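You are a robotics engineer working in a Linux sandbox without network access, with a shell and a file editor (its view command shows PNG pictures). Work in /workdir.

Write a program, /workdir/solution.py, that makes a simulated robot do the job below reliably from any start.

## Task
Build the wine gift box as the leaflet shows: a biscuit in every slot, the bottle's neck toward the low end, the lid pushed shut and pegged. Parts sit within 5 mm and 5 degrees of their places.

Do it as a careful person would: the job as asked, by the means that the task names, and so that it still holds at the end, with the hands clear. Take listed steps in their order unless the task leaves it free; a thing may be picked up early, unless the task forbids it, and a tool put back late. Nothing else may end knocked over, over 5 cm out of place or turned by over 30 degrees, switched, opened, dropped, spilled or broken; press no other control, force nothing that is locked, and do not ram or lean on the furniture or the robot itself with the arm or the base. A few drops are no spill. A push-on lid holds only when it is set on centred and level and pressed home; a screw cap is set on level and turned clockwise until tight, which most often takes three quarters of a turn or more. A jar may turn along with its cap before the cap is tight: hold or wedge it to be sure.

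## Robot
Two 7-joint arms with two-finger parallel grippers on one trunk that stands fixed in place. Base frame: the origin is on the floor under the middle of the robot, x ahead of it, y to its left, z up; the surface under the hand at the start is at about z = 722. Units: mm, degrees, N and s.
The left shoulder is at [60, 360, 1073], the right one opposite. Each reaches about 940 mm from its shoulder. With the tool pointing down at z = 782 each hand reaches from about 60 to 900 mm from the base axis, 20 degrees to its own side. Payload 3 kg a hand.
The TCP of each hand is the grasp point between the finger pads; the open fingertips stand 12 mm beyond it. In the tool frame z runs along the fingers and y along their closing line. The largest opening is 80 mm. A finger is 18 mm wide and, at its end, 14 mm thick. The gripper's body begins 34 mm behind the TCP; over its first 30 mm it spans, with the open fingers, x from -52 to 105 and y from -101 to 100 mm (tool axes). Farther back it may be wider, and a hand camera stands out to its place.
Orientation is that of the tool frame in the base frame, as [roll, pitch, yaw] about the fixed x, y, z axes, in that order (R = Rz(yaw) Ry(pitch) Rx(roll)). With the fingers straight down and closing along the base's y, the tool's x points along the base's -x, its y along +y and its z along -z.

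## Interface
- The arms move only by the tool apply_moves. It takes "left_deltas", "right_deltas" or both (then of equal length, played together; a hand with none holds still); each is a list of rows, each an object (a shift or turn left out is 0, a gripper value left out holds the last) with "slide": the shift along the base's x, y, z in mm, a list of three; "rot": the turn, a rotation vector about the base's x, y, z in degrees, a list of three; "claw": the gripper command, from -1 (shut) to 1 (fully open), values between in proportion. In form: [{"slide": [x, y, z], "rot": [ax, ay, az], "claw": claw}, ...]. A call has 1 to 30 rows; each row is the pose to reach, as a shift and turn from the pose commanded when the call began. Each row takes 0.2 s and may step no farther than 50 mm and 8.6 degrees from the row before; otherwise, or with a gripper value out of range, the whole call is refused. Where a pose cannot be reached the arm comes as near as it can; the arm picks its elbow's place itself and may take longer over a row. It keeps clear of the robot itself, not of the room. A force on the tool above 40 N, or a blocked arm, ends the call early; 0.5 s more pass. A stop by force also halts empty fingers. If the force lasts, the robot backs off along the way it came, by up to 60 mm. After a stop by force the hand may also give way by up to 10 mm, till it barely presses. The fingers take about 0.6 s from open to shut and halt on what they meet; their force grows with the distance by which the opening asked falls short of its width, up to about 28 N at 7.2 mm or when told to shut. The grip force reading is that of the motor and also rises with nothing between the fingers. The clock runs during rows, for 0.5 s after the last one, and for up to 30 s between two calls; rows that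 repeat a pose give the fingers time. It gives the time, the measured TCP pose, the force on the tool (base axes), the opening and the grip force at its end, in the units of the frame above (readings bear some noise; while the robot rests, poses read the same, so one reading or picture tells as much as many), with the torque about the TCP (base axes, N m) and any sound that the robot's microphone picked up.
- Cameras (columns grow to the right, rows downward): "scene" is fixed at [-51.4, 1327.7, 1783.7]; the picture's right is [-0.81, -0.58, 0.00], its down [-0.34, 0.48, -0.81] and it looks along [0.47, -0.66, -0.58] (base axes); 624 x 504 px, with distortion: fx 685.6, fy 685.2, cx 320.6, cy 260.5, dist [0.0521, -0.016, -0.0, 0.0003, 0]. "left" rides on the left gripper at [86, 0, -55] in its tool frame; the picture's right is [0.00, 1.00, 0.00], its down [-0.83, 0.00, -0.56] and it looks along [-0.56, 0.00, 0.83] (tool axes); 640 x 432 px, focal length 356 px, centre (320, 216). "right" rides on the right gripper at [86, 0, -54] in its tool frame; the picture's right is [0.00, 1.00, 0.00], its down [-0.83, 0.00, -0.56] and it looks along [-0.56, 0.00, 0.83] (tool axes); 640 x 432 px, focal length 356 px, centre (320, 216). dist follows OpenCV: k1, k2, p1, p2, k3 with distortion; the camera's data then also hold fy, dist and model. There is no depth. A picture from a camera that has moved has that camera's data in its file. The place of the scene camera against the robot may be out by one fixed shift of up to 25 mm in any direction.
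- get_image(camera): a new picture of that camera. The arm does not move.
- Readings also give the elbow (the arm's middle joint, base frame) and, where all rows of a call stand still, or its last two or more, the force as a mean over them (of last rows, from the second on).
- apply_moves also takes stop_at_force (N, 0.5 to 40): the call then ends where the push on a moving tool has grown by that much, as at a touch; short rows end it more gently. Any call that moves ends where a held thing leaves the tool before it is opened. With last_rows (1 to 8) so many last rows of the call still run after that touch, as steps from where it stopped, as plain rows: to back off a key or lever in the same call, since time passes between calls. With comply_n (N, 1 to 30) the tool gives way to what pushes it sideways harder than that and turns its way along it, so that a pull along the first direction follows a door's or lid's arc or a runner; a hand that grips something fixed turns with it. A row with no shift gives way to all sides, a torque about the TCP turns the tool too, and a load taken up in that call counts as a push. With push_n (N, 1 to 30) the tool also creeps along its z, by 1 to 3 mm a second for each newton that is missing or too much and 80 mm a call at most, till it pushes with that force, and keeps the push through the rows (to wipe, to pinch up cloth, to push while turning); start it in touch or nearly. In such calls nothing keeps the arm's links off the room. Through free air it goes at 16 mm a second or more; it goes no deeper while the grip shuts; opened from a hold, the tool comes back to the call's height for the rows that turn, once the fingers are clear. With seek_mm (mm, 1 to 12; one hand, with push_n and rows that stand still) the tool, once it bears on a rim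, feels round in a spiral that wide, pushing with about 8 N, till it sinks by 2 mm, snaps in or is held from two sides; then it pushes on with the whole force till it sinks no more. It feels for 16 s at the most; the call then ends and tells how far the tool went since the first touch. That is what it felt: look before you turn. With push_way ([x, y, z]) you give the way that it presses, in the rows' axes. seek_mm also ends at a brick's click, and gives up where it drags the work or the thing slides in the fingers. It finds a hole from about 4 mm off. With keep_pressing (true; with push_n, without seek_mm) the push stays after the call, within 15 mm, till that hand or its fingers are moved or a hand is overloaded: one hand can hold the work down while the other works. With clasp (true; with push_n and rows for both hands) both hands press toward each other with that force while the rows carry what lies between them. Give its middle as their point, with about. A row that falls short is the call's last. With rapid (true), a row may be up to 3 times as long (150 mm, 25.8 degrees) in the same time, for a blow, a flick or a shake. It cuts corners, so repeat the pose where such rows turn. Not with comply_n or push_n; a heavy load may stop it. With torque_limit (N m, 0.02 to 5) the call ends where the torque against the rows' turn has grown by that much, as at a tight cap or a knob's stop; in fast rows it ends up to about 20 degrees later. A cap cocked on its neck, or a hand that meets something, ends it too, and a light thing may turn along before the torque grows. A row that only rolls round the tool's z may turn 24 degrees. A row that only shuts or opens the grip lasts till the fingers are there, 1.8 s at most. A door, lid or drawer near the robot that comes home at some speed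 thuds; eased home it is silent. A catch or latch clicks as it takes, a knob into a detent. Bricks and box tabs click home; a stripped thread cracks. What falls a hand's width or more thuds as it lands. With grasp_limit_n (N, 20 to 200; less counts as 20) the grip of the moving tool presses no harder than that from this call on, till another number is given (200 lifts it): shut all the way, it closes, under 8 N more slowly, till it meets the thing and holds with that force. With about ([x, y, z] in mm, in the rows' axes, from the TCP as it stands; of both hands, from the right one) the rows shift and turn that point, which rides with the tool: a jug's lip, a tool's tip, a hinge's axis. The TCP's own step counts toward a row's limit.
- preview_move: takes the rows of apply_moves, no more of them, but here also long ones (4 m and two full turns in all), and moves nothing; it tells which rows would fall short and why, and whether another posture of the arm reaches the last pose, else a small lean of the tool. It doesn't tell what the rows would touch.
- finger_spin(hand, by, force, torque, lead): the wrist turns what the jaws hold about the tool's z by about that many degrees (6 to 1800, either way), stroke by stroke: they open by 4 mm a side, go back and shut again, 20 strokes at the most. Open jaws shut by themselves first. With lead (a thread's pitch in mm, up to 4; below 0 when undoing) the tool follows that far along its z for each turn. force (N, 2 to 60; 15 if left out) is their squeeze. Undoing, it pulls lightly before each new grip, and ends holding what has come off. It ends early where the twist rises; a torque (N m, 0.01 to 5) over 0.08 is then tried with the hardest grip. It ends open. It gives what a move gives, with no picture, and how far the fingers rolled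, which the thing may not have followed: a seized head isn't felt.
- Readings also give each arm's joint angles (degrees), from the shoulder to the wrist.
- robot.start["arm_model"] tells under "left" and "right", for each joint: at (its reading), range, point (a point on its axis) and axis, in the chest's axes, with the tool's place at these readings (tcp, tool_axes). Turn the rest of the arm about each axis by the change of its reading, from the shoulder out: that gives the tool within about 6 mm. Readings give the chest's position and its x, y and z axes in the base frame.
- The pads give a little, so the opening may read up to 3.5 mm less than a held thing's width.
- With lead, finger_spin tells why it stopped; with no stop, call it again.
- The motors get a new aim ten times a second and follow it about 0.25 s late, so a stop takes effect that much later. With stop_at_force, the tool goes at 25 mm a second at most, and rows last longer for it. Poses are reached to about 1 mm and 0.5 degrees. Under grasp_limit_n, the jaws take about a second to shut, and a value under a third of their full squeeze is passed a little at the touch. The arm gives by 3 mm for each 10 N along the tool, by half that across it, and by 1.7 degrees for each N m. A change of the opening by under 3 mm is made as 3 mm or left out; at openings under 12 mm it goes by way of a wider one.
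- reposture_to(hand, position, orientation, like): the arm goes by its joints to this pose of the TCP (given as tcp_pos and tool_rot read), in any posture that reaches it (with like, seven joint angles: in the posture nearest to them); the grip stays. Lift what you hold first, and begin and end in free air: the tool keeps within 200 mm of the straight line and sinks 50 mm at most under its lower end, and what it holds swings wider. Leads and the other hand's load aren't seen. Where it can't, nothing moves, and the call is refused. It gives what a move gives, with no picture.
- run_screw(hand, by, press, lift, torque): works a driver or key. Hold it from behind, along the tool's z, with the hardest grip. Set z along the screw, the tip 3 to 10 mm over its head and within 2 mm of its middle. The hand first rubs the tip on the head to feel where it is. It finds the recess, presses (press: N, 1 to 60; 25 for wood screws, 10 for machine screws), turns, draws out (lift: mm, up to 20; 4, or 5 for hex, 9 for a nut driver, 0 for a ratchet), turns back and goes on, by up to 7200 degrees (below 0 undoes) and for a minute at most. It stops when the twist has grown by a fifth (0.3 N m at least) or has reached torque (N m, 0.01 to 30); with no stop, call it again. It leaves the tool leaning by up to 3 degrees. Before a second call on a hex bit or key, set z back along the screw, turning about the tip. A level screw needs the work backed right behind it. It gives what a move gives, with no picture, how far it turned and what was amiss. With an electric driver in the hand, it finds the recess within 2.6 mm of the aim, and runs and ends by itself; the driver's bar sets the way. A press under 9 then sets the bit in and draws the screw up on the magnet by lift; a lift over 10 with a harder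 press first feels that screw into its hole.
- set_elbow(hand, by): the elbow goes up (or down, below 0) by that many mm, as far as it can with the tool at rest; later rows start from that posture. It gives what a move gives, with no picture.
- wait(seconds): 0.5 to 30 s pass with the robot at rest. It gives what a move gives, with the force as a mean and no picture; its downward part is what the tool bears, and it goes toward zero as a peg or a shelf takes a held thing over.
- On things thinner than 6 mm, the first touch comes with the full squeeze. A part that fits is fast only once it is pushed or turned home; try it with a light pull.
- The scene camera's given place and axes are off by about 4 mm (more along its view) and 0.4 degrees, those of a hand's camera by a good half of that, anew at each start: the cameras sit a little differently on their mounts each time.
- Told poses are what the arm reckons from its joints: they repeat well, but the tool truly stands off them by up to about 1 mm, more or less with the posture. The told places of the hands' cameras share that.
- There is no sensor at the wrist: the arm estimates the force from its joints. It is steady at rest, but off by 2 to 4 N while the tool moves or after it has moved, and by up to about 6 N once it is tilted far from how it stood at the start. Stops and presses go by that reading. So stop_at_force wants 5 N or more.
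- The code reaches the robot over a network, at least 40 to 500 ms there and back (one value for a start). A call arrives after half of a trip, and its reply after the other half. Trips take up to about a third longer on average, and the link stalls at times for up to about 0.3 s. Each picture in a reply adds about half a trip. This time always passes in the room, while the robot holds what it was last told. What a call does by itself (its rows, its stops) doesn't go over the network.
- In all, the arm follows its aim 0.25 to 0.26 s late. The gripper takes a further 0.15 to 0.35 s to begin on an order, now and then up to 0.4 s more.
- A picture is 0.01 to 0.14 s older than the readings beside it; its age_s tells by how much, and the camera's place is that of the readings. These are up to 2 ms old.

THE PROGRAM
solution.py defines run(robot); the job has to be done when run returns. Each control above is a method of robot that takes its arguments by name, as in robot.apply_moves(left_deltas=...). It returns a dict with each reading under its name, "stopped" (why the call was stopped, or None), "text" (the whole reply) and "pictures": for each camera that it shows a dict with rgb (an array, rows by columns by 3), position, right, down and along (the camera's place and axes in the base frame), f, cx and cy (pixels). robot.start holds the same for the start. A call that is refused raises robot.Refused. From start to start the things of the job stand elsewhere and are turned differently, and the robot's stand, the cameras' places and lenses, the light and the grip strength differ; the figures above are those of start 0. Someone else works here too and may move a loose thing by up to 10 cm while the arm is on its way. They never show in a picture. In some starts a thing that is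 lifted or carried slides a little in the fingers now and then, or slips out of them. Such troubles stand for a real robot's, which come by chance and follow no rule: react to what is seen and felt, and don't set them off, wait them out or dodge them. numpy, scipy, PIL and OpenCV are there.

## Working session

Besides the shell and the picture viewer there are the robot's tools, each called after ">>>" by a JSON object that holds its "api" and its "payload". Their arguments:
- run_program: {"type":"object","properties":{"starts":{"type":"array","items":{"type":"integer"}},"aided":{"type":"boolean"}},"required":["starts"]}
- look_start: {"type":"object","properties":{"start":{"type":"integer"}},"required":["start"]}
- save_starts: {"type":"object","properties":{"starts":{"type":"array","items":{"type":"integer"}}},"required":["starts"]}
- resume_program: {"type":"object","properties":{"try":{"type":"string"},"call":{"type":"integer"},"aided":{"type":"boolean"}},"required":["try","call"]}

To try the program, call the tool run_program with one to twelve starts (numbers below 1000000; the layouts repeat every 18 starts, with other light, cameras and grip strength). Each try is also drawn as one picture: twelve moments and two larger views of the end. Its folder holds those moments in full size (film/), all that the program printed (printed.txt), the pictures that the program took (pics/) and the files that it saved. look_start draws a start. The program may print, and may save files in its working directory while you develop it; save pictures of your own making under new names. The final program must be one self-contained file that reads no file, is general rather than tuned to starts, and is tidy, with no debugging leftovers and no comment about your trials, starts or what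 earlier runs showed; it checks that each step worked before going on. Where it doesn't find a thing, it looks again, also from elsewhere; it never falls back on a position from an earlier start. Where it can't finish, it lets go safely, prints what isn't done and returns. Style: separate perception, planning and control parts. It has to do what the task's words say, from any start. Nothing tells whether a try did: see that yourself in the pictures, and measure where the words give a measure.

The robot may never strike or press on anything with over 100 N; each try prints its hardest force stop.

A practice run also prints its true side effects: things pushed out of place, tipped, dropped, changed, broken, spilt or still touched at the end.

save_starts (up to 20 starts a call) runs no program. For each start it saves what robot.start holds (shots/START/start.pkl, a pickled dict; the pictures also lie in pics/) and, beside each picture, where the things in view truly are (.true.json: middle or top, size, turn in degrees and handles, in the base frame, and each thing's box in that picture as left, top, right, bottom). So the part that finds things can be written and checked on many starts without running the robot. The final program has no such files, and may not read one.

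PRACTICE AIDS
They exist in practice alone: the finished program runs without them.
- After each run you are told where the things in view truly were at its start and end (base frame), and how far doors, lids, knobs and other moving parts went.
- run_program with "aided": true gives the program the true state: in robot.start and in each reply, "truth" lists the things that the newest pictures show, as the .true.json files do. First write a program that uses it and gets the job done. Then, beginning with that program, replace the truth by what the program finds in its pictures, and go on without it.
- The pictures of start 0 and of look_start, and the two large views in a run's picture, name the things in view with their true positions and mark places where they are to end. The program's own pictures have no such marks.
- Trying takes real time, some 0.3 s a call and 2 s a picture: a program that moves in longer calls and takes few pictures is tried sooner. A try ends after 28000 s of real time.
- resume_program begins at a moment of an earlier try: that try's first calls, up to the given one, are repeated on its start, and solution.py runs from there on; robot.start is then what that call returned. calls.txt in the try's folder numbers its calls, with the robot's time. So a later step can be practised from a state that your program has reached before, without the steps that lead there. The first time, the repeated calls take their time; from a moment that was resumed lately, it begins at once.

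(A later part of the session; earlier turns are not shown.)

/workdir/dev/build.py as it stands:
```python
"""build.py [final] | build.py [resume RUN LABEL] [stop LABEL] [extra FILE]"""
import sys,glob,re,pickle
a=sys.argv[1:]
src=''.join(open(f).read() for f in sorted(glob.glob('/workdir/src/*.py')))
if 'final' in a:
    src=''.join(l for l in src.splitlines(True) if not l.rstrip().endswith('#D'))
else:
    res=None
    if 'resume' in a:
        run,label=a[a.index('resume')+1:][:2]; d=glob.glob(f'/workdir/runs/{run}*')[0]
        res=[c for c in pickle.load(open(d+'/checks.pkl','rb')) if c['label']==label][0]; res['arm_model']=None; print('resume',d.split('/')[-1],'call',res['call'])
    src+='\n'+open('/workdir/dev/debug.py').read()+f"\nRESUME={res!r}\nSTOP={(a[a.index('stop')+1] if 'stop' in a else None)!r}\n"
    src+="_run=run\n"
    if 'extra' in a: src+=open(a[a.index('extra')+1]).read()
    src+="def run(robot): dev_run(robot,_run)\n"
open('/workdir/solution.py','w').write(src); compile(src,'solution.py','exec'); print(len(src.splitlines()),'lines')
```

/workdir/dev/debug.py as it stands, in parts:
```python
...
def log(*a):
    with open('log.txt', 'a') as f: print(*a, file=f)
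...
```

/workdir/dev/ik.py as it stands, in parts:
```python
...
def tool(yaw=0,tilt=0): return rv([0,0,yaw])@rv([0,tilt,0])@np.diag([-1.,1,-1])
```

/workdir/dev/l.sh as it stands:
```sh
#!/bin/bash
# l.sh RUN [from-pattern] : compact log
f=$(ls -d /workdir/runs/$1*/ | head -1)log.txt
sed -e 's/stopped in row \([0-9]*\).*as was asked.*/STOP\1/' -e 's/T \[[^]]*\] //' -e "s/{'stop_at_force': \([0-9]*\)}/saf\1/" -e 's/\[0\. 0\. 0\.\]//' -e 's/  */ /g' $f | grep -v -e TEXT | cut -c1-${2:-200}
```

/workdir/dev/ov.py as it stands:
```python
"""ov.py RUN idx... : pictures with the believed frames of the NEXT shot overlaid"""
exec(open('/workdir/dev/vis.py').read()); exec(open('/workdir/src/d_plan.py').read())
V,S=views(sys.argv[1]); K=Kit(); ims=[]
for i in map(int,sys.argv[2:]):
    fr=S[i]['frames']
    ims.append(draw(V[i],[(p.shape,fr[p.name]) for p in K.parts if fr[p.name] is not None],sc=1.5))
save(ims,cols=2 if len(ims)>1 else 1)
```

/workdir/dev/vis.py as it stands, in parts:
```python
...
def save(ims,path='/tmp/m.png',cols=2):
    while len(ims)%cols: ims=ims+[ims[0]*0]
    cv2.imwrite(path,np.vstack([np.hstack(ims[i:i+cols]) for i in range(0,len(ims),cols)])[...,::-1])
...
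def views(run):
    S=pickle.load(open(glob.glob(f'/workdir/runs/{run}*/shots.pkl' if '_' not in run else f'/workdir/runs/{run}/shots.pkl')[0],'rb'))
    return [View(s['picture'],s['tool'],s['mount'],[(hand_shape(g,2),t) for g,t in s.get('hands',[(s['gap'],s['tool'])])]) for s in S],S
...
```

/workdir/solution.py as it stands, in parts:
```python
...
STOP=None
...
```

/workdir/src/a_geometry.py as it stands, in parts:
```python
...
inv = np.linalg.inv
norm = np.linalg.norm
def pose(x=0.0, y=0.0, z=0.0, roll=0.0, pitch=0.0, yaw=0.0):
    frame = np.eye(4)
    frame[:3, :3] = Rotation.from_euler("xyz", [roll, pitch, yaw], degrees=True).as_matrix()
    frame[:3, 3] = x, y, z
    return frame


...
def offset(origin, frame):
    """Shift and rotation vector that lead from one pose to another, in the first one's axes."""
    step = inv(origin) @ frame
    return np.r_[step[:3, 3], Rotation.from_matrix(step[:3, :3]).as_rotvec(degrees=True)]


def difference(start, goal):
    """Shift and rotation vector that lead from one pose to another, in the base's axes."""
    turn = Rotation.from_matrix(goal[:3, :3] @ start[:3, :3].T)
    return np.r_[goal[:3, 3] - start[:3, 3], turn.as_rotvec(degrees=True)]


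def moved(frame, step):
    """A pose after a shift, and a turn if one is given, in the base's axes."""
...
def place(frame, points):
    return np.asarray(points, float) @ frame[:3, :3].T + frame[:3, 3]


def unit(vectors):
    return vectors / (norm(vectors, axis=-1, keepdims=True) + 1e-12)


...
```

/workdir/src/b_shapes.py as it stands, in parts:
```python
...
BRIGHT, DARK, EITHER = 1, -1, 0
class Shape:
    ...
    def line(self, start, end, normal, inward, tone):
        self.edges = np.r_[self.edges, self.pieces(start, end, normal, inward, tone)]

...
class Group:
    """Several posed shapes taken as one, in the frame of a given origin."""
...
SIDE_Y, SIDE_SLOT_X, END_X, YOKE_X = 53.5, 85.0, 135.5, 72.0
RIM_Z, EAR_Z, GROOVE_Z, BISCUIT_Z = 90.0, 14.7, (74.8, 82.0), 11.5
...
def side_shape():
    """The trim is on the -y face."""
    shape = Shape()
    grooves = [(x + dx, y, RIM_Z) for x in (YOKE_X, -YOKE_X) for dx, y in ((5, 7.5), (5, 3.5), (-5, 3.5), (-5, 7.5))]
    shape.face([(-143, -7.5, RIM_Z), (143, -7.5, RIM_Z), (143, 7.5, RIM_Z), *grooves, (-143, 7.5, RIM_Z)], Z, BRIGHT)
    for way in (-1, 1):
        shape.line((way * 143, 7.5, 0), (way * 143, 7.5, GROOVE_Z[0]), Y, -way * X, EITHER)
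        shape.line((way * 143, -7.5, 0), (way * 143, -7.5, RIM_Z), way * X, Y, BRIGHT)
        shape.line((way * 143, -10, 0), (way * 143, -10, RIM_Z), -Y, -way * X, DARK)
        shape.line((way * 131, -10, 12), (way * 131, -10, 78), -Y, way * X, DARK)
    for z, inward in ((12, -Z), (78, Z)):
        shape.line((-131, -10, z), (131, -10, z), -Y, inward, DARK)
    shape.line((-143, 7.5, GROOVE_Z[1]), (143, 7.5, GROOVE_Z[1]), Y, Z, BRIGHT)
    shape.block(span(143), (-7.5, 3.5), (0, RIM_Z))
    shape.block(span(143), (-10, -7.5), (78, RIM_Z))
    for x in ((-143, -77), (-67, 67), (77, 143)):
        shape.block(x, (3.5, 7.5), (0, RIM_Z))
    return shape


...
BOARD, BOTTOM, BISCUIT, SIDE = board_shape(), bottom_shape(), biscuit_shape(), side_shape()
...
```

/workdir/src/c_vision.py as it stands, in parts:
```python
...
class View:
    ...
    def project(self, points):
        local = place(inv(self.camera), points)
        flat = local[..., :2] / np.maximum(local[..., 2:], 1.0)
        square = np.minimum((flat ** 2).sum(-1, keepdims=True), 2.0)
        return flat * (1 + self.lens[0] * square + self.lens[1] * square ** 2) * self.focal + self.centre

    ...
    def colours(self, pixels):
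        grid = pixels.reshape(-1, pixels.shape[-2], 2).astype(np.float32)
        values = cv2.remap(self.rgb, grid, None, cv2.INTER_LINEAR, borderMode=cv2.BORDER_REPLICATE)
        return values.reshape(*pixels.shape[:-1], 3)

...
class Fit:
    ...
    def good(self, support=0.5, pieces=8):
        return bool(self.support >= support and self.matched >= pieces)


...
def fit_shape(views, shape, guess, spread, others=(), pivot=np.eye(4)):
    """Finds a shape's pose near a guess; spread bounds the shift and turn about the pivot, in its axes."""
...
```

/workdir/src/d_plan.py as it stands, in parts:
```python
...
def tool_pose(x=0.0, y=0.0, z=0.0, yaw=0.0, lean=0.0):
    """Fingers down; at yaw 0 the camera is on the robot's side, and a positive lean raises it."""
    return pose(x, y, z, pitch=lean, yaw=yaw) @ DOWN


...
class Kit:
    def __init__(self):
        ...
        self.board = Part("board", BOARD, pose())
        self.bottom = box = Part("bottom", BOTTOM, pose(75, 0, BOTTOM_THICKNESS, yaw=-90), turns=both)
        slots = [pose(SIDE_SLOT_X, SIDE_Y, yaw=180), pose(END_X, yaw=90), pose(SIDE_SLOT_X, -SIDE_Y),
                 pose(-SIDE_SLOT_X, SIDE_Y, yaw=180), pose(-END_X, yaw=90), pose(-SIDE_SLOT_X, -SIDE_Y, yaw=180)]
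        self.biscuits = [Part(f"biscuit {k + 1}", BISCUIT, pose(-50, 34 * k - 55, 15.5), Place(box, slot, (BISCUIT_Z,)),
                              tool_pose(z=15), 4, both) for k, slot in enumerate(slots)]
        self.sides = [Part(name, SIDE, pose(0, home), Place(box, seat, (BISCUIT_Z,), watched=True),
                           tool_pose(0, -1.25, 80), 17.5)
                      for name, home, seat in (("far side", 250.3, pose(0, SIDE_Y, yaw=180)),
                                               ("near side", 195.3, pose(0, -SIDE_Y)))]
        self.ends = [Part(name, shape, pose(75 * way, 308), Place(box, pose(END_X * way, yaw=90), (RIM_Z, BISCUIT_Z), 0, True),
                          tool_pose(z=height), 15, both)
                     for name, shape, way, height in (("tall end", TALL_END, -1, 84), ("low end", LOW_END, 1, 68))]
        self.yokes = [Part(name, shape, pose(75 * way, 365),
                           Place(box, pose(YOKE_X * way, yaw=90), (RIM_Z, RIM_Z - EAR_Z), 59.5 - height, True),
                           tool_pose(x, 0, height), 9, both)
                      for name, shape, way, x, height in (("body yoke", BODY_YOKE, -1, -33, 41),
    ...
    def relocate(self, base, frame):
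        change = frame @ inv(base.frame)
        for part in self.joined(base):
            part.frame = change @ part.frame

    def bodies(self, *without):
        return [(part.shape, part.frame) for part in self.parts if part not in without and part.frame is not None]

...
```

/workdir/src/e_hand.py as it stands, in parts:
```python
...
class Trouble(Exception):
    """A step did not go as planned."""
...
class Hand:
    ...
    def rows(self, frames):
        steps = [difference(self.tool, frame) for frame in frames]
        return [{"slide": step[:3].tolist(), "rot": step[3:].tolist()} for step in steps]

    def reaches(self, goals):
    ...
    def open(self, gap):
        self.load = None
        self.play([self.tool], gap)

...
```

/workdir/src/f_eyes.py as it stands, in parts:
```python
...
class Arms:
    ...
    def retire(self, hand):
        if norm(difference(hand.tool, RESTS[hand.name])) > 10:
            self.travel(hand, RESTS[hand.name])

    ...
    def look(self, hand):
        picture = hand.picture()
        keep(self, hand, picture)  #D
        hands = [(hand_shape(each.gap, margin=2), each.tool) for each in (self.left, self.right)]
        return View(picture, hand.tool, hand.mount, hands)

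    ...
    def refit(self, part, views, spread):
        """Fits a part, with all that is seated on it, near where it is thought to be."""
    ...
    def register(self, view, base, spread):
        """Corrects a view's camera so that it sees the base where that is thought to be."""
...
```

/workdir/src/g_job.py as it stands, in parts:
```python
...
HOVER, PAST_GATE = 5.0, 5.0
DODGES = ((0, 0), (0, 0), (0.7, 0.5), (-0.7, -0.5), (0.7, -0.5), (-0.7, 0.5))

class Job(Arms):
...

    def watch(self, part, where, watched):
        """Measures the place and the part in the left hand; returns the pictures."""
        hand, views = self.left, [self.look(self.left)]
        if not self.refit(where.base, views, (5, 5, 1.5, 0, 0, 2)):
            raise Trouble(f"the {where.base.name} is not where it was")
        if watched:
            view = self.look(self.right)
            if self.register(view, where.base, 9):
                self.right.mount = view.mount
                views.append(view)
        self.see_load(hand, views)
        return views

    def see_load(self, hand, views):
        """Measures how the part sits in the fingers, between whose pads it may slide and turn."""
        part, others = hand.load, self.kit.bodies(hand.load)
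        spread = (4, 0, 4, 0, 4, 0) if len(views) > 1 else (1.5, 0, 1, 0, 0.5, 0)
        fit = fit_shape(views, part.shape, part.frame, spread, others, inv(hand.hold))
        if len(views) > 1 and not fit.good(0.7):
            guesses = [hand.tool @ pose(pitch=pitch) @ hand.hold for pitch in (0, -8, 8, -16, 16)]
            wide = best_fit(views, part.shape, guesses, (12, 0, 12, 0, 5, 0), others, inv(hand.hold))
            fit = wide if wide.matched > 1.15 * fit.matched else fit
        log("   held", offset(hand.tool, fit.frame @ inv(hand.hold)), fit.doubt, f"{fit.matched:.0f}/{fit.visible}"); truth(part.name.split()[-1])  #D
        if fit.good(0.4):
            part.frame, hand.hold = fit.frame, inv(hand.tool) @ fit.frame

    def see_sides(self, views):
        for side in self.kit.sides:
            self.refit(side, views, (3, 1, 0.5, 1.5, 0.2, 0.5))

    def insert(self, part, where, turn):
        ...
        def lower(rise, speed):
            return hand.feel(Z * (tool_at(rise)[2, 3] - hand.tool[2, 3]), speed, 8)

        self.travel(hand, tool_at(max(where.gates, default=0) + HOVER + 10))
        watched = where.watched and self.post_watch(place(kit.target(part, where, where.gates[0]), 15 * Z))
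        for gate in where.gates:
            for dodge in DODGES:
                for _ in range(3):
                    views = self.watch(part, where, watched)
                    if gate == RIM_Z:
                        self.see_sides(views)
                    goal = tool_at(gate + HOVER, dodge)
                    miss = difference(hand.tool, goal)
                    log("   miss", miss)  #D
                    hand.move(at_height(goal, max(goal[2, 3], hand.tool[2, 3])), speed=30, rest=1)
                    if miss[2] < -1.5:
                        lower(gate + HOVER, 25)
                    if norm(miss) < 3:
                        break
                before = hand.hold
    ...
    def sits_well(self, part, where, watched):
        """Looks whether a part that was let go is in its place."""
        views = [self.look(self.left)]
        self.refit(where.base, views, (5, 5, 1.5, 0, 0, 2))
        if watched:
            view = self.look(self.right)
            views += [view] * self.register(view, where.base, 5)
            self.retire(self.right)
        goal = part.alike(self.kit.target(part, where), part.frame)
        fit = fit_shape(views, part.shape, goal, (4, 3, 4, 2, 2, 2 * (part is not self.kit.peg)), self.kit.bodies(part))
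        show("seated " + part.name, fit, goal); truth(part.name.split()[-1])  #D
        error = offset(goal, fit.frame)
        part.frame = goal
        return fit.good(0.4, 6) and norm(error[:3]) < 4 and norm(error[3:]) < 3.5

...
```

View /tmp/m.png

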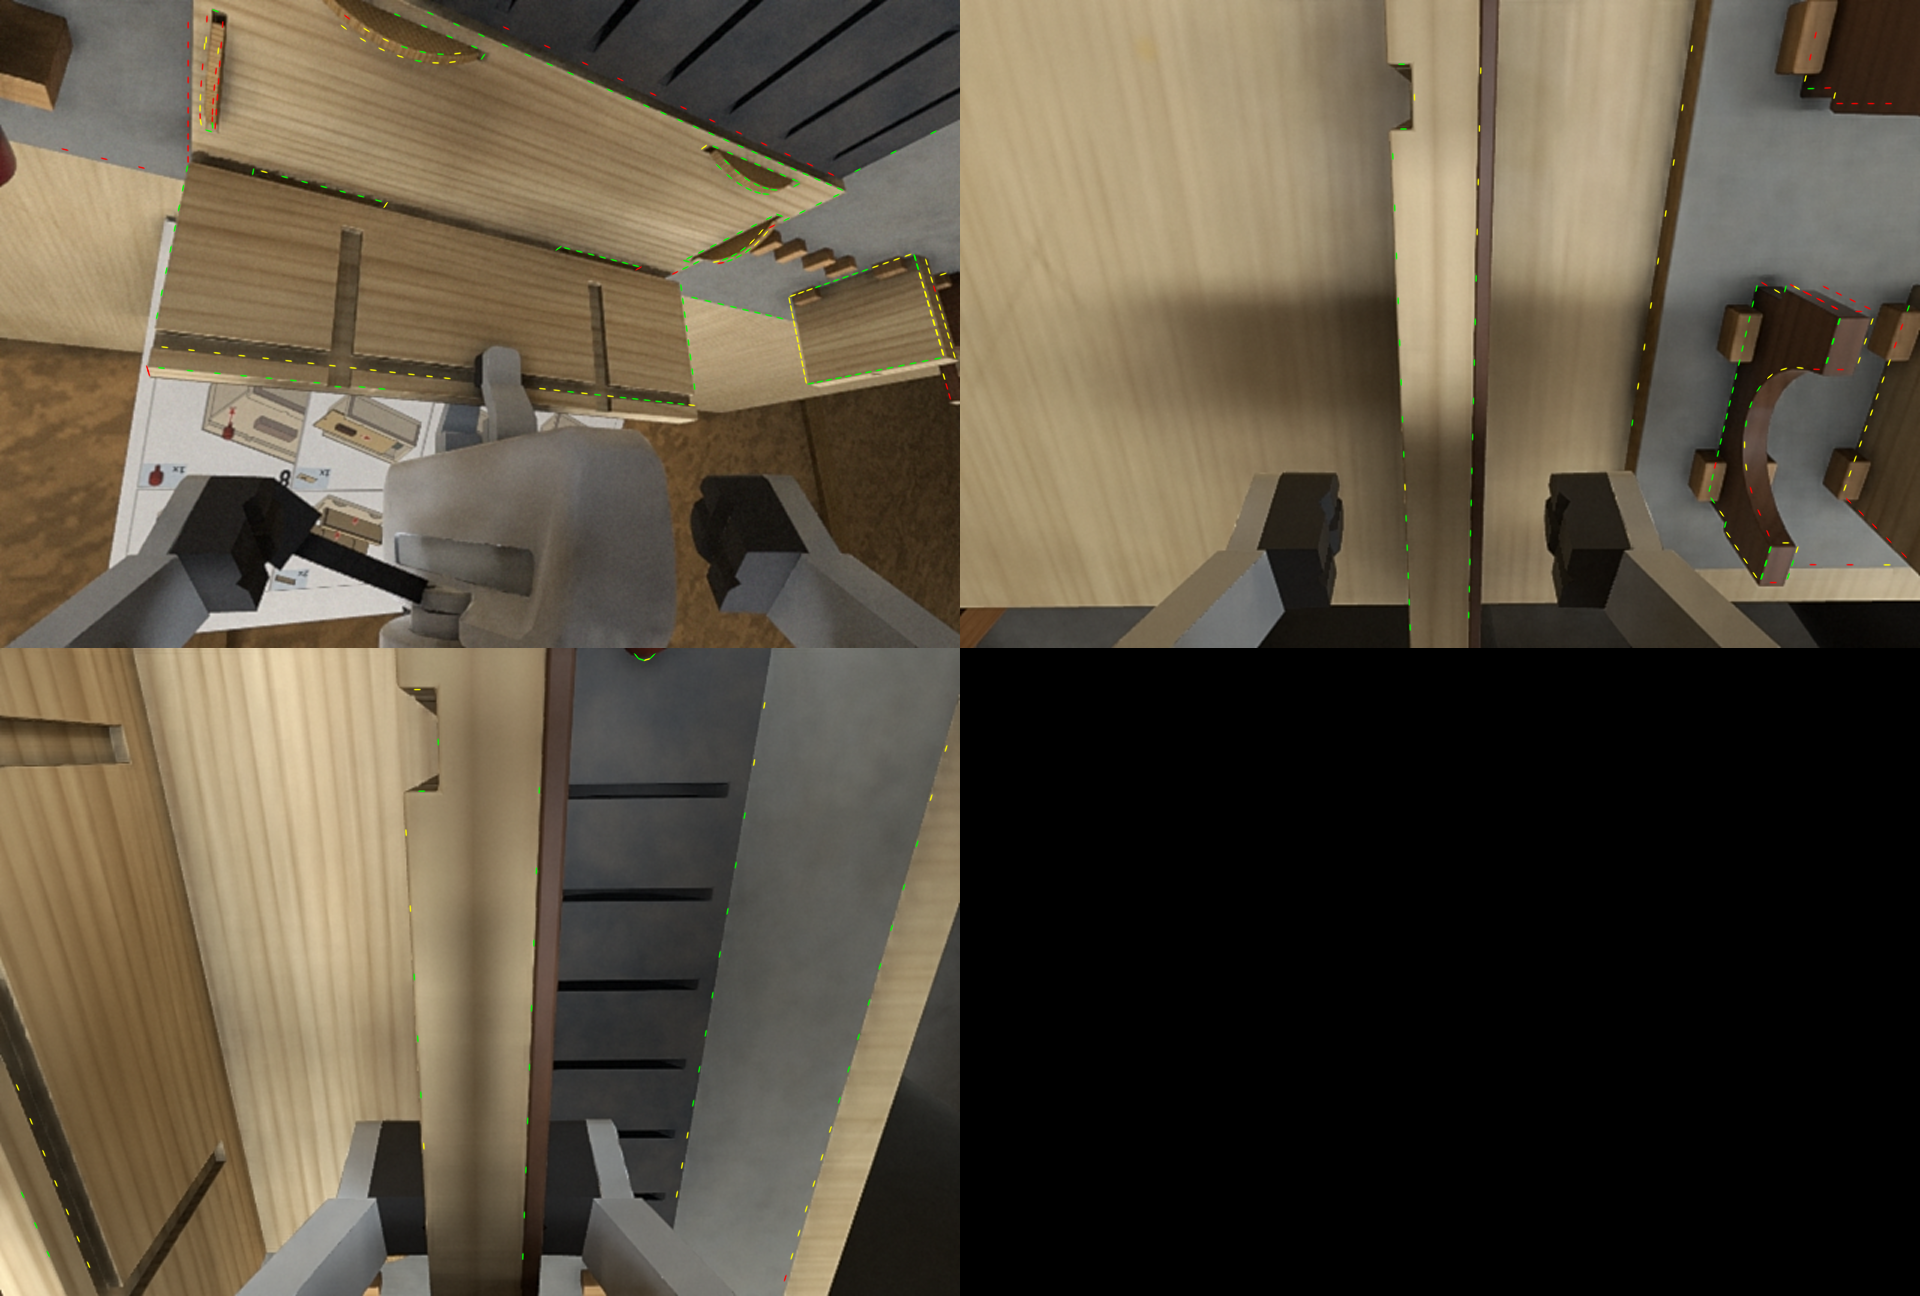

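```bash
cd /workdir && cat > /tmp/t.py <<'E'
exec(open('/workdir/dev/vis.py').read()); exec(open('/workdir/src/d_plan.py').read())
V,S=views('013_start1'); i=50; fr=S[i]['frames']; v=V[i]
bis=[(BISCUIT,fr[f'biscuit {k}']) for k in range(1,7)]
G=Group([(BOTTOM,fr['bottom'])]+bis,fr['bottom'])
f=fit_shape([v],G,fr['bottom'],(2,2,2,.6,.6,.6),[(SIDE,fr['far side'])]); v.mount=inv(v.tool)@fr['bottom']@inv(f.frame)@v.camera
T=fr['bottom']@pose(0,53.5,yaw=180)
xs=np.arange(-150,150,.2); zs=np.arange(100,-10,-.2)
P=np.stack([*np.meshgrid(xs,zs),],-1); P=np.stack([P[...,0],np.full(P.shape[:2],7.5),P[...,1]],-1)
im=v.colours(v.project(place(T,P))).astype(np.uint8).copy()
for x in range(-150,151,10): cv2.line(im,(int((x+150)*5),0),(int((x+150)*5),8),(255,0,0)); cv2.putText(im,str(x),(int((x+150)*5)-10,20),0,.35,(255,0,0))
for z in range(0,100,10): cv2.line(im,(0,int((100-z)*5)),(12,int((100-z)*5)),(255,0,0)); cv2.putText(im,str(z),(14,int((100-z)*5)+4),0,.35,(255,0,0))
save([im],cols=1)
E
python3 /tmp/t.py
```

```text
(no output)
```

View /tmp/m.png

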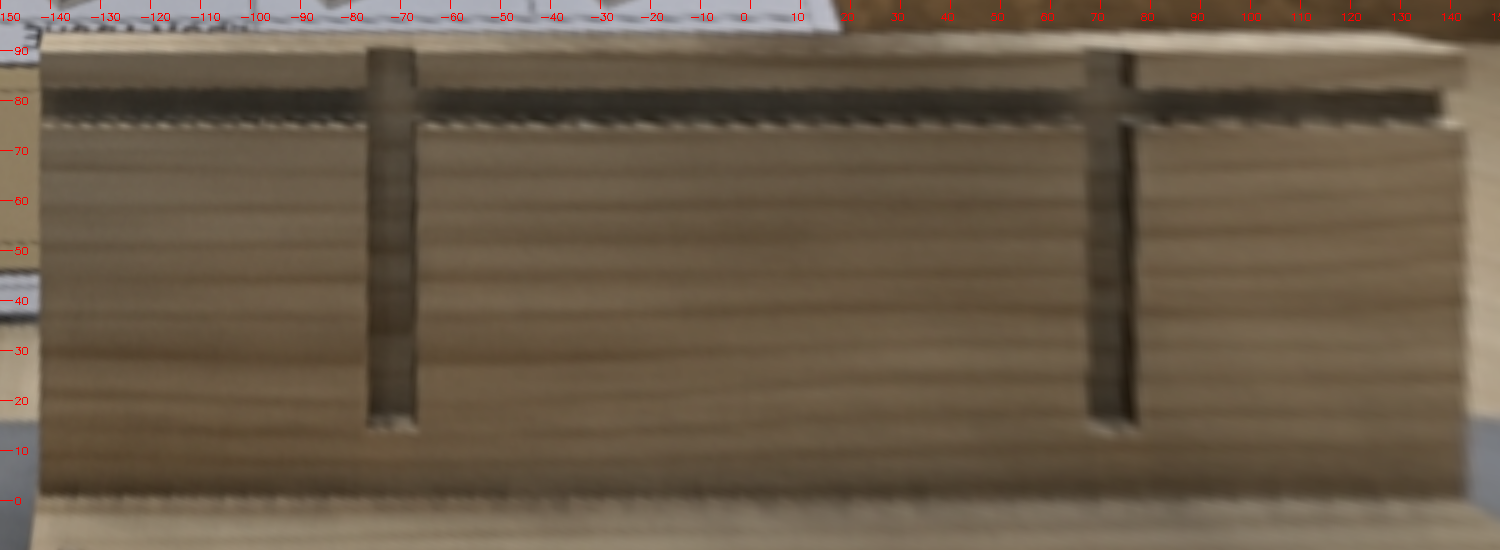

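```bash
cd /workdir && python3 - <<'E'
def sub(f,a,b,n=1):
    s=open(f).read(); assert s.count(a)>=1,(f,a); open(f,'w').write(s.replace(a,b,n))
b='src/b_shapes.py'
sub(b,'''    for z, inward in ((12, -Z), (78, Z)):
        shape.line((-131, -10, z), (131, -10, z), -Y, inward, DARK)
    shape.line((-143, 7.5, GROOVE_Z[1]), (143, 7.5, GROOVE_Z[1]), Y, Z, BRIGHT)
''','''        for edge in (-1, 1):
            x = way * YOKE_X + 4.9 * edge
            shape.line((x, 7.5, 18), (x, 7.5, 72), Y, edge * X, EITHER)
    for z, inward in ((0, Z), (12, -Z), (78, Z)):
        shape.line((-131, -10, z), (131, -10, z), -Y, inward, DARK)
    shape.line((-143, 7.5, 0), (143, 7.5, 0), Y, Z, EITHER)
    shape.line((-143, 7.5, GROOVE_Z[1]), (143, 7.5, GROOVE_Z[1]), Y, Z, BRIGHT)
''')
e='src/e_hand.py'
sub(e,'''        steps = [difference(self.tool, frame) for frame in frames]
        return [{"slide": step[:3].tolist(), "rot": step[3:].tolist()} for step in steps]
''','''        rows, turn = [], np.zeros(3)
        for frame in frames:
            shift, rot = np.split(difference(self.tool, frame), 2)
            turn = min((rot, rot - 360 * unit(rot)), key=lambda option: norm(option - turn))
            rows.append({"slide": shift.tolist(), "rot": turn.tolist()})
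        return rows
''')
E
cat > /tmp/t.py <<'E'
exec(open('/workdir/dev/vis.py').read()); exec(open('/workdir/src/d_plan.py').read())
for run,idx,fy in (('013_start1',(43,45,47),-0.15),('013_start2',(46,48,50,52,54,56),0.6),('014_start2',(1,3,5,7),0)):
    V,S=views(run); print(run)
    for i in idx:
        fr=S[i+1]['frames']; l,r=V[i],V[i+1]; l.mount=pose(y=-fy)@l.mount
        bis=[(BISCUIT,fr[f'biscuit {k}']) for k in range(1,7)]
        G=Group([(BOTTOM,fr['bottom'])]+bis,fr['bottom']); B=fr['bottom']
        held=l.tool@inv(tool_pose(0,-1.25,80))
        oth=[(SIDE,held),(BOARD,fr['board'])]
        out=[]
        for sp in ((5,5,1.5,0,0,2),(5,5,.01,0,0,2),(5,5,2,.6,.6,2)):
            f=fit_shape([l],G,B,sp,oth); out.append(offset(f.frame@pose(0,53.5,yaw=180),held)[[1,5]])
        f=fit_shape([r],G,B,(5,5,5,.6,.6,.6),oth); r.mount=inv(r.tool)@B@inv(f.frame)@r.camera
        f=fit_shape([r],SIDE,held,(4,3,4,0,3,1),[(BOTTOM,B)]); o=offset(B@pose(0,53.5,yaw=180),f.frame)
        print(i,'left',*out,'right',o,f.doubt[[1,5]],f'{f.matched:.0f}/{f.visible}')
E
python3 /tmp/t.py
```

```text
013_start1
43 left [-0.54  0.11] [-0.51  0.11] [-0.26  0.03] right [ 0.55 -0.73 25.99  0.   -0.07  0.33] [0.21 0.11] 99/99
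45 left [-0.1  -0.36] [-0.07 -0.36] [ 0.1  -0.47] right [-0.73 -0.3  16.93  0.05  0.05 -0.26] [0.22 0.11] 98/99
47 left [-0.65  0.08] [-0.68  0.08] [-0.44  0.01] right [ 0.43 -0.18  6.1   0.09  0.12  0.06] [0.27 0.11] 99/108
013_start2
46 left [ 1.49 -0.26] [ 1.48 -0.26] [ 1.35 -0.22] right [-1.78  0.8  26.92  0.    0.28 -0.39] [0.2  0.11] 99/99
48 left [0.02 0.08] [-0.05  0.07] [-0.15  0.15] right [-0.69 -1.   16.42  0.03  0.34  0.02] [0.21 0.11] 97/99
50 left [-0.68  0.86] [-0.58  0.86] [-0.69  0.85] right [-1.04 -1.12 18.94  0.06  0.36  0.58] [0.2  0.11] 98/99
52 left [0.39 0.3 ] [0.49 0.3 ] [0.13 0.39] right [-2.05 -1.5   8.38  0.09  1.59  0.48] [0.22 0.11] 99/99
54 left [0.04 0.8 ] [-0.18  0.79] [-0.12  0.87] right [-1.52 -0.72 16.4   0.09  0.9   0.62] [0.21 0.11] 99/99
56 left [-0.08  0.07] [-0.15  0.07] [-0.09  0.15] right [ 0.11 -0.28  6.74  0.16  0.32 -0.05] [0.21 0.11] 98/107
014_start2
1 left [ 1.49 -0.14] [ 1.64 -0.14] [ 1.42 -0.13] right [-1.89  0.78 27.56  0.    0.3  -0.39] [0.22 0.11] 99/99
3 left [-0.02  0.12] [-0.09  0.12] [-0.07  0.19] right [ 1.53 -0.79 15.81 -0.    0.3   0.09] [0.22 0.11] 99/99
5 left [-0.61  0.07] [-0.83  0.07] [-0.7   0.16] right [-0.2  -1.33 18.92  0.   -0.01  0.03] [0.2  0.11] 99/99
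7 left [0.21 0.05] [0.2  0.05] [0.17 0.07] right [-0.01 -0.55  7.06  0.    0.11 -0.09] [0.23 0.11] 101/111
```

```bash
cd /workdir && python3 - <<'E'
def sub(f,a,b,n=1):
    s=open(f).read(); assert s.count(a)>=1,(f,a); open(f,'w').write(s.replace(a,b,n))
g='src/g_job.py'
s=open(g).read()
a=s.index('    def watch(self'); b=s.index('    def see_load(self')
s=s[:a]+'''    def see_base(self, base, watched):
        """Measures what a part is put on; returns the pictures, the right camera's last."""
        views = [self.look(self.left)]
        seen = self.refit(base, views, (5, 5, 1.5, 0, 0, 2))
        if watched:
            view = self.look(self.right)
            if self.register(view, base, 9):
                self.right.mount = view.mount
                return [*views, view]
        if not seen:
            raise Trouble(f"the {base.name} is not where it was")
        return views

    def watch(self, part, where, watched):
        """Measures the part in the left hand against its place."""
        kit, hand = self.kit, self.left
        views = self.see_base(where.base, watched)
        if part in (*kit.ends, *kit.yokes):
            self.see_sides(views)
        self.see_load(hand, views)
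        fit = fit_shape(views[1:], part.shape, part.frame, (1.5, 1, 1.5, 0, 0, 0), kit.bodies(part), inv(hand.hold))
        if fit.good(0.6):
            aside = offset(hand.tool, fit.frame @ inv(hand.hold))[1]
            log("   aside", round(aside, 2), fit.doubt[1].round(2))  #D
            kit.relocate(where.base, moved(where.base.frame, -aside * hand.tool[:3, 1]))

'''+s[b:]
s=s.replace('''                    views = self.watch(part, where, watched)
                    if gate == RIM_Z:
                        self.see_sides(views)
''','''                    self.watch(part, where, watched)
''')
s=s.replace('''        views = [self.look(self.left)]
        self.refit(where.base, views, (5, 5, 1.5, 0, 0, 2))
        if watched:
            view = self.look(self.right)
            views += [view] * self.register(view, where.base, 5)
            self.retire(self.right)
''','''        views = self.see_base(where.base, watched) if where.gates else [self.look(self.left)]
        self.retire(self.right)
''')
s=s.replace('''        part.frame = goal
        return fit.good(0.4, 6)''','''        part.frame = goal @ pose(error[0]) if part in self.kit.sides and fit.good() else goal
        return fit.good(0.4, 6)''')
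s=s.replace('DODGES = ((0, 0), (0, 0), (0.7, 0.5), (-0.7, -0.5), (0.7, -0.5), (-0.7, 0.5))','DODGES = ((0, 0), (0, 0), (0.6, 0.5), (-0.6, -0.5), (0.6, -0.5), (-0.6, 0.5), (0, 0), (1.2, 1), (-1.2, -1), (0, 0))')
open(g,'w').write(s)
E
python3 dev/build.py resume 013_start2 biscuit_6
```

```text
resume 013_start2 call 200
1464 lines
```

>>> {"api": "resume_program", "payload": {"try": "013_start2", "call": 200, "aided": true}}

```text
start 2: the program ran to its end; ended at 436 s after 110 calls; force stops 0; side effects: none; picture: runs/015_start2/film.png
truly, at the start (base frame, mm): beech biscuit middle [675.0, 305.0, 749.0], turned 0.0 degrees; beech biscuit middle [675.0, 271.0, 749.0], turned 0.0 degrees; beech biscuit middle [675.0, 237.0, 749.0], turned 0.0 degrees; beech biscuit middle [675.0, 203.0, 749.0], turned 0.0 degrees; beech biscuit middle [675.0, 169.0, 749.0], turned 0.0 degrees; beech biscuit middle [675.0, 135.0, 749.0], turned 0.0 degrees; trimmed box side middle [725.0, 384.0, 779.0], turned 0.0 degrees; trimmed box side middle [725.0, 439.0, 779.0], turned 0.0 degrees; tall box end middle [650.0, 498.0, 779.0], turned 0.0 degrees; low box end middle [800.0, 498.0, 771.0], turned 0.0 degrees; walnut body yoke middle [650.0, 555.0, 754.0], turned 0.0 degrees; walnut neck yoke middle [800.0, 555.0, 761.0], turned 0.0 degrees; small wine bottle middle [725.0, -25.0, 769.0], turned 0.0 degrees; thin pine lid middle [725.0, -145.0, 759.0], turned 0.0 degrees; red lid peg middle [883.0, 151.0, 750.0], turned 0.0 degrees
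truly, at the end (base frame, mm): beech biscuit middle [776.0, 56.0, 751.0], turned 0.0 degrees; trimmed box side middle [722.0, 193.0, 797.0], turned -90.0 degrees; trimmed box side middle [832.0, 192.0, 797.0], turned 90.0 degrees; tall box end middle [778.0, 328.0, 797.0], turned 0.0 degrees; low box end middle [799.0, 498.0, 771.0], turned 0.0 degrees; walnut body yoke middle [650.0, 555.0, 754.0], turned 0.0 degrees; walnut neck yoke middle [800.0, 555.0, 761.0], turned 0.0 degrees; small wine bottle middle [725.0, -25.0, 769.0], turned 0.0 degrees; thin pine lid middle [725.0, -145.0, 759.0], turned 0.0 degrees; red lid peg middle [675.0, 90.0, 751.0], turned 179.0 degrees; slotted box bottom middle [777.0, 192.0, 743.0], turned -90.0 degrees; gift box parts board middle [725.0, 190.0, 743.0], turned -90.0 degrees; gift box leaflet middle [1052.0, 238.0, 855.0], turned -92.0 degrees
   caught near side 11.5
trouble: the low end slipped out of the fingers
real 188 calls 310 pictures 39
```

```bash
cd /workdir && cat > dev/s.sh <<'E'
#!/bin/bash
# s.sh RUN FROM [TO] : very compact log between labels
bash /workdir/dev/l.sh $1 400 | sed -n "/== $2/,/== ${3:-zzz}/p" | grep -v -e '^ truth (7[0-9][0-9], 19[0-9], 743' -e picture -e '^ preview' -e fingers | sed -e 's/ doubt \[[^]]*\]//' -e 's/ q4,7.*\(STOP.*\)/ \1/' -e 's/ q4,7 [-0-9. ]*//' -e 's/ t[0-9.]* / /' -e 's/ lag \[[^]]*\]//' -e 's/\(\.[0-9][0-9]\)[0-9]*/\1/g' -e 's/\[ /[/g' -e 's/-*0\. /0 /g' | cut -c1-${4:-150}
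E
bash dev/l.sh 015_start2 400 | grep -e '^==' -e '^grip' -e aside -e '>>' -e seated | cut -c1-120| head -40; bash dev/s.sh 015_start2 near_side
```

```text
grip far side [726.69 440.21 813.63 0. -0. -0.27] 0
 aside -0.63 0.18
 aside -0.51 0.19
 aside -0.45 0.19
 fit seated far side [ 0.18 -0.54 -0.11 -0.6 0.01 -0.29] doubt [0.11 0.22 0.1 0.14 0.06 0.04] 160/195
== far_side at call 228 t=314.9 real 44
grip near side [683.83 674.12 800.25 0. -0. -0.45] 0
>> caught near side 11.5
 fit seated near side [-1.38 0.14 1.17 0.16 0.34 -0.05] doubt [0.12 0.56 0.1 0.36 0.06 0.04] 108/203
== near_side at call 265 t=370.3 real 112
grip tall end [651.97 499.51 817.63 0. -0. -0.27] 0
 aside -0.25 0.39
 aside -0.14 0.39
 aside -0.29 0.37
 aside -0.32 0.37
 aside 0.05 0.41
 aside 0.08 0.41
 fit seated tall end [ 0.21 -0.02 -0.36 0.11 0.26 -0.01] doubt [0.35 0.79 0.14 0.5 0.2 0.12] 65/90
== tall_end at call 302 t=421.4 real 179
grip low end [801.97 498.81 801.63 0. -0. -0.27] 0
>> trouble: the low end slipped out of the fingers
== near_side at call 265 t=370.3 real 112
grip tall end [651.97 499.51 817.63 0 0 -0.27] 0
#267 l n17 [-70.61 307.65 -25.68] [0.6 0.59 90.5 ] -0.07 -> [651.4 499.2 853. ] [-179.7 0 179.8] F [0.5 -2. 0.2] gap 36.9 0.1
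 fit tall end [-1.9 -0.47 -0.66 0 0 -0.12] 41/56
 truth (650, 498, 779, 0, 0) (800, 498, 771, 0, 0)
#269 l n2 [-1.9 -0.46 -19.66] [0.1 0 -0.12] -> [649.9 498.3 832.7] [-179.7 0 179.8] F [0.2 -1.2 1.7] gap 36.9 0.0
#270 l n6 [0 0 -16.] saf12 -> [650.2 498.7 816.6] [-179.7 0 179.8] F [0.5 -1.4 2.1] gap 36.9 0.0
#271 l n1 [0 0 0.] -1.0 -> [650.4 498.6 816.6] [179.9 -0.2 179.8] F [0.9 -2.4 2.1] gap 14.6 33.8
#272 l n2 [0 0 0.] -> [650.3 498.6 816.6] [179.9 -0.2 179.8] F [0.8 -2.5 2. ] gap 14.6 34.0
#273 l n5 [0 0 25.] -> [649.7 498.4 841.5] [179.8 -0.3 179.8] F [1.3 -1.3 -2.2] gap 14.6 33.6
#274 l n15 [129.49 -170.52 98.3 ] [-0.1 -0.1 -0.48] -> [778.8 327.7 940 ] [-180 0.3 179.1] F [-0.4 -1.6 0.4] gap 14.6 34.2
#276 r n18 [260.07 459.51 -18.24] [30.6 -22.59 45.44] 1.0 -> [740.4 159.4 981.5] [179.9 36.8 -103.2] F [0.5 -1.1 1.6] gap 80.0 0.0
 fit bottom [0.18 -1.75 0.44 0 0 0.29] 132/154
 fit register [-6.82 2.41 -1.43 0.03 -0.01 -0.1 ] 133/161
 fit far side [-0.04 -0.02 0.04 -0.03 0.04 -0.01] 172/188
 truth (722, 193, 797, -90, 0) (832, 192, 797, 90, 0)
 fit near side [1.64 -0.06 -0.1 0.01 0 -0.05] 68/71
 truth (722, 193, 797, -90, 0) (832, 192, 797, 90, 0)
 held [0.98 0 -1.26 0 -0.38 0 ] [0.1 0 0.14 0 0.11 0 ] 73/85
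 truth (779, 328, 903, -1, 1) (800, 498, 771, 0, 0)
 aside -0.25 0.39
 miss [-1.44 0.13 -10.83 0 0.48 0.29]
#279 l n2 [-1.44 0.13 0 ] [0 0.48 0.29] -> [778.4 328.3 940 ] [-180 -0.3 179.5] F [0.7 -1.7 0.2] gap 14.6 34.0
#280 l n5 [0 0 -10.83] saf8 -> [778. 328. 929.8] [-180 -0.3 179.5] F [-0.1 -1.5 1.7] gap 14.6 33.8
 fit bottom [-0.56 0.21 -0.4 0 0 -0.01] 126/143
 fit register [0.54 -0.22 0.49 -0.04 0 -0.01] 136/159
 fit far side [-0.05 -0.1 0.03 -0.09 0.03 -0.01] 168/181
 truth (722, 193, 797, -90, 0) (832, 192, 797, 90, 0)
 fit near side [-0.06 -0.05 -0.1 -0.04 -0.01 0.01] 64/70
 truth (722, 193, 797, -90, 0) (832, 192, 797, 90, 0)
 held [0.24 0 0.17 0 -0.14 0 ] [0.17 0 0.21 0 0.22 0 ] 70/85
 truth (777, 327, 892, 0, 0) (800, 498, 771, 0, 0)
 aside -0.14 0.39
 miss [0.47 0.69 -0.24 0 0.14 -0.01]
#283 l n2 [0.47 0.69 0 ] [0 0.14 -0.01] -> [778.7 328.4 929.3] [-180 -0.3 179.5] F [-0.9 -2.6 1.5] gap 14.6 34.0
#284 l n7 [0 0 -10.24] saf8 -> [778.8 328.9 919.5] [-180 -0.3 179.5] F [-0.2 -2.2 -0.4] gap 14.6 33.5
 fit bottom [0.55 -0.53 -0.02 0 0 -0.08] 123/132
 fit register [-0.35 0.39 0.11 -0.07 -0.04 0.06] 133/157
 fit far side [0.01 -0.02 -0.01 0 0.02 -0.01] 160/171
 truth (722, 193, 797, -90, 0) (832, 192, 797, 90, 0)
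 fit near side [0.06 -0.06 -0.03 -0.03 0 -0.03] 63/68
 truth (722, 193, 797, -90, 0) (832, 192, 797, 90, 0)
 held [-0.06 0 -0.25 0 0.3 0 ] [0.1 0 0.12 0 0.12 0 ] 74/84
 truth (778, 328, 882, 0, 0) (800, 498, 771, 0, 0)
 aside -0.29 0.37
 fit bottom [0.3 0.02 -0.02 0 0 -0.02] 122/132
 fit register [0.02 -0.03 0.03 -0.02 0.03 0.04] 134/157
 fit far side [-0.01 -0.02 -0.01 -0.01 0.02 -0.01] 160/171
 truth (722, 193, 797, -90, 0) (832, 192, 797, 90, 0)
 fit near side [0.02 -0.04 -0.02 -0.01 0.01 -0.02] 62/68
 truth (722, 193, 797, -90, 0) (832, 192, 797, 90, 0)
 held [0.01 0 -0.01 0 0 0 ] [0.1 0 0.13 0 0.11 0 ] 73/84
 truth (778, 328, 882, 0, 0) (800, 498, 771, 0, 0)
 aside -0.32 0.37
 miss [-0.23 -0.12 -68.81 0 -0.28 -0.1 ]
#289 l n2 [-0.23 -0.12 0 ] [0 -0.28 -0.1 ] -> [778.7 328.9 919.4] [-180 -0.3 179.5] F [-0.2 -2.2 -0.3] gap 14.6 34.1
#290 l n16 [0 0 -68.81] saf8 -> [778.5 328.4 850.4] [-180 -0.3 179.4] F [0.7 -1.4 0.4] gap 14.6 34.4
 fit bottom [-0.02 -0.46 1.48 0 0 0.1 ] 61/83
 fit register [0.29 0.53 -1.52 -0.02 0.04 -0.07] 114/134
 fit far side [0.04 0.05 0.03 0 -0.01 -0.03] 98/112
 truth (722, 193, 797, -90, 0) (832, 192, 797, 90, 0)
 fit near side [0.07 -0.02 -0.02 -0.02 -0.01 0 ] 51/67
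 truth (722, 193, 797, -90, 0) (832, 192, 797, 90, 0)
 held [0.59 0 -1.06 0 -0.41 0 ] [0.16 0 0.21 0 0.21 0 ] 39/55
 truth (778, 328, 813, 0, 0) (800, 498, 771, 0, 0)
 aside 0.05 0.41
 miss [-0.12 -0.03 0.42 0 0.41 0.1 ]
#293 l n2 [-0.12 -0.03 0.42] [0 0.41 0.1 ] -> [778.7 328.8 851.3] [-179.7 -0.7 179.4] F [-0.7 -1.7 -0.6] gap 14.6 33.9
#294 l n7 [0 0 -10.] saf8 -> [778.6 328.9 840.6] [-179.8 -0.7 179.4] F [-0.1 -0.9 2.5] gap 14.6 34.2
 fit bottom [0.06 0.34 -0.48 0 0 0.09] 65/75
 fit register [0.1 -0.31 0.44 0.01 -0.02 -0.05] 101/110
 fit far side [0.07 -0.08 0.02 -0.08 -0.02 0 ] 92/98
 truth (722, 193, 797, -90, 0) (832, 192, 797, 90, 0)
 fit near side [-0.44 -0.26 -0.01 -0.18 0 0.02] 52/66
 truth (722, 193, 797, -90, 0) (832, 192, 797, 90, 0)
 held [-0.08 0 0.05 0 -0.05 0 ] [0.22 0 0.2 0 0.33 0 ] 32/50
 truth (778, 328, 803, 0, 1) (800, 498, 771, 0, 0)
 aside 0.08 0.41
#297 l n5 [0 0 -8.42] saf8 -> [778.8 328.8 834.7] [-179.8 -0.5 179.5] F [-1.8 -1.1 4.9] gap 14.6 34.3
 short 2.31
#298 l n1 [0 0 0.] -0.37 -> [778.9 329. 832.5] [-179.8 -0.5 179.5] F [-0.4 -1.4 1.3] gap 24.7 0.1
#299 l n8 [0 0 50.] -> [778.4 328.5 882.4] [-179.8 -0.5 179.5] F [0.9 -1.2 -1.2] gap 24.7 0.1
 fit bottom [-0.37 0 -0.86 0 0 -0.21] 73/90
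 fit register [0.34 -0.17 1.07 -0.06 -0.01 0.16] 106/119
#302 r n18 [-260.07 -459.51 18.24] [-30.58 22.61 -45.38] -> [479.9 -299.9 1000 ] [-179.8 -0.1 -150 ] F [0.3 0.6 0.4] gap 80.0 0.0
 fit seated tall end [0.21 -0.02 -0.36 0.11 0.26 -0.01] 65/90
 truth (778, 328, 797, 0, 0) (800, 498, 771, 0, 0)
== tall_end at call 302 t=421.4 real 179
grip low end [801.97 498.81 801.63 0 0 -0.27] 0
#304 l n10 [23.71 169.75 -45.76] [0.1 -0.62 0.31] -0.07 -> [802.4 499. 836.3] [179.9 -0.3 179.8] F [0.7 -1.9 0.1] gap 36.7 0.1
 fit low end [-2.69 -0.1 0.47 0 0 0.03] 45/64
 truth (778, 328, 797, 0, 0) (800, 498, 771, 0, 0)
#306 l n2 [-2.69 -0.08 -18.53] [0 -0.1 0.03] -> [799.3 498.6 818. ] [179.9 -0.3 179.8] F [0.3 -1.6 1.4] gap 36.7 0.1
#307 l n6 [0 0 -16.] saf12 -> [799.7 498.7 802. ] [179.9 -0.3 179.8] F [0.3 -2.1 1.9] gap 36.7 0.1
#308 l n1 [0 0 0.] -1.0 -> [799.7 498.7 802.3] [179.7 0.2 179.8] F [0.6 -1.9 2.3] gap 14.8 34.5
#309 l n2 [0 0 0.] -> [799.7 498.7 802.3] [179.7 0.2 179.8] F [0.8 -1.9 2.3] gap 14.8 33.8
#310 l n5 [0 0 25.] -> [798.9 498.4 827. ] [179.7 0.2 179.8] F [0.4 -0.7 -2.1] gap 0.0 26.4stopped in row 5 (left hand): the held thing left the tool;
```

```bash
cd /workdir && tail -3 runs/015_start2/log.txt | cut -c1-700; bash dev/s.sh 015_start2 far_side near_side | grep -v truth | sed -n '11,60p'; python3 dev/ov.py 015_start2 13 14 21 22
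```

```text
#310 t436.0 l n5 [ 0.  0. 25.] [0. 0. 0.]   -> [798.9 498.4 827. ] lag [0. 0. 0.] [179.7   0.2 179.8] F [ 0.4 -0.7 -2.1] T [-0.07 -0.2  -0.1 ] gap 0.0 26.4 q4,7 72.0 -5.8 stopped in row 5 (left hand): the held thing left the tool; the commanded pose is now the measured one 
   TEXT left joints allow a turn about the tool's z of: [220.0, -140.0] | stopped in row 5 (left hand): the held thing left the tool; the commanded pose is now the measured one
>> trouble: the low end slipped out of the fingers
#238 l n5 [0 0 25.] -> [683.4 668.2 825.1] [-179.9 0.1 -179.8] F [0.4 -1. -2.4] gap 17.9 34.2
#239 l n30 [39.41 -474.79 52.06] [0 0 -90.3] -> [723.4 193. 877.1] [-180 0.3 89.8] F [-0.6 -1.3 1.2] gap 17.9 34.3
#240 l n4 [0 0 -20.16] [0 0 -0.] -> [723.1 193.2 857.5] [-180 0.3 89.8] F [0.2 -2.1 0.1] gap 17.9 34.1
#242 r n15 [97.04 415.48 -96.72] [17.83 -32.43 -2.12] 1.0 -> [576.5 115.7 903.5] [-179.9 36.9 -152.4] F [-0.5 -0.3 2.1] gap 80.0 0.1
 fit bottom [-0.22 -0.23 0.02 0 0 -0.56] 55/63
 fit register [0.34 -1.16 0.36 0.02 -0.02 0.07] 83/96
 held [2.64 0 -1.59 0 -0.41 0 ] [0.11 0 0.12 0 0.08 0 ] 56/134
 miss [-0.26 -1.88 -11.59 0.51 0 -0.56]
#245 l n2 [-0.26 -1.88 0 ] [0.51 0 -0.56] -> [722.7 191.6 856.7] [179.8 -0.4 89.3] F [-0.4 -1.4 -1.5] gap 17.9 34.1
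#246 l n5 [0 0 -11.59] saf8 -> [722.1 191.7 845.3] [179.8 -0.4 89.3] F [0.2 -0.7 -0.3] gap 17.9 33.8
 fit bottom [0.03 -0.02 0.16 0 0 0.06] 43/46
 fit register [-0.04 0.5 -0.79 0.02 0.05 -0.03] 67/86
 held [-0.48 0 0.21 0 0.64 0 ] [0.09 0 0.09 0 0.06 0 ] 53/136
 miss [-0.02 -0.08 0.16 0 0 0.06]
#249 l n2 [-0.02 -0.08 0.16] [0 0 0.06] -> [722.1 191.6 845.4] [179.8 -0.4 89.3] F [0.2 -0.6 -0.4] gap 17.9 33.9
#250 l n7 [0 0 -10.] saf8 -> [722.6 190.4 838.2] [179.7 -1. 89.2] F [0.6 -2.6 5.6] gap 17.9 33.5
 fit bottom [-2.26 -2.31 -0.16 0 0 0.5 ] 38/40
 fit register [1.55 -4.18 1.4 0.04 0.14 -0.01] 54/83
 held [0.64 0 -2.25 0 1.63 0 ] [0.07 0 0.08 0 0.05 0 ] 76/155
>> caught near side 11.5
#253 l n3 [0 0 10.61] -> [722.3 191.3 845.5] [179.8 -0.4 89.3] F [0.2 -2.2 -0.5] gap 17.9 34.2
 fit bottom [2.19 2.3 0.54 0 0 -0.48] 43/46
 fit register [-1.37 3.29 -1.14 0 -0.09 0.03] 63/82
 held [-0.94 0 2.73 0 -0.47 0 ] [0.09 0 0.09 0 0.06 0 ] 59/136
 miss [0.02 0.34 0.27 -1.16 0.02 0.02]
#256 l n2 [0.02 0.34 0.27] [-1.16 0.02 0.02] -> [723.1 191.8 846.5] [-180 0.9 89.2] F [-1.5 -3.5 0.3] gap 17.9 33.6
#257 l n7 [0 0 -10.] saf8 -> [722.6 191.9 836.6] [-179.9 0.9 89.3] F [-0.1 -2.4 1.9] gap 17.9 34.0
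 fit bottom [0.06 -0.03 -0.29 0 0 -0.05] 41/42
 fit register [0 1.23 7.26 0.02 0.13 -0.02] 17/17
 held [-0.53 0 -0.14 0 0.05 0 ] [0.25 0 0.46 0 0.24 0 ] 2/19
#260 l n5 [0 0 -8.29] saf8 -> [722.9 191.8 830 ] [-180 0.6 89.4] F [-0.2 -1.8 4.9] gap 17.9 34.0
 short 1.69
#261 l n1 [0 0 0.] -0.31 -> [722.8 191.9 830 ] [-180 0.7 89.4] F [0.7 -1.5 2.7] gap 27.7 0.0
#262 l n8 [0 0 50.] -> [722.2 191.8 878. ] [-180 0.6 89.4] F [1. -1.8 0.9] gap 27.7 0.1
 fit bottom [0.33 0.19 0.34 0 0 -0.01] 70/85
 fit register [-0.26 -5.67 0.67 0.08 0.09 0.23] 63/84
#265 r n15 [-97.04 -415.48 96.72] [-17.85 32.41 2.22] -> [479.7 -300.1 999.6] [-180 0 -150.2] F [-0.2 -0.4 -0.4] gap 80.0 0.0
 fit seated near side [-1.38 0.14 1.17 0.16 0.34 -0.05] 108/203
== near_side at call 265 t=370.3 real 112
```

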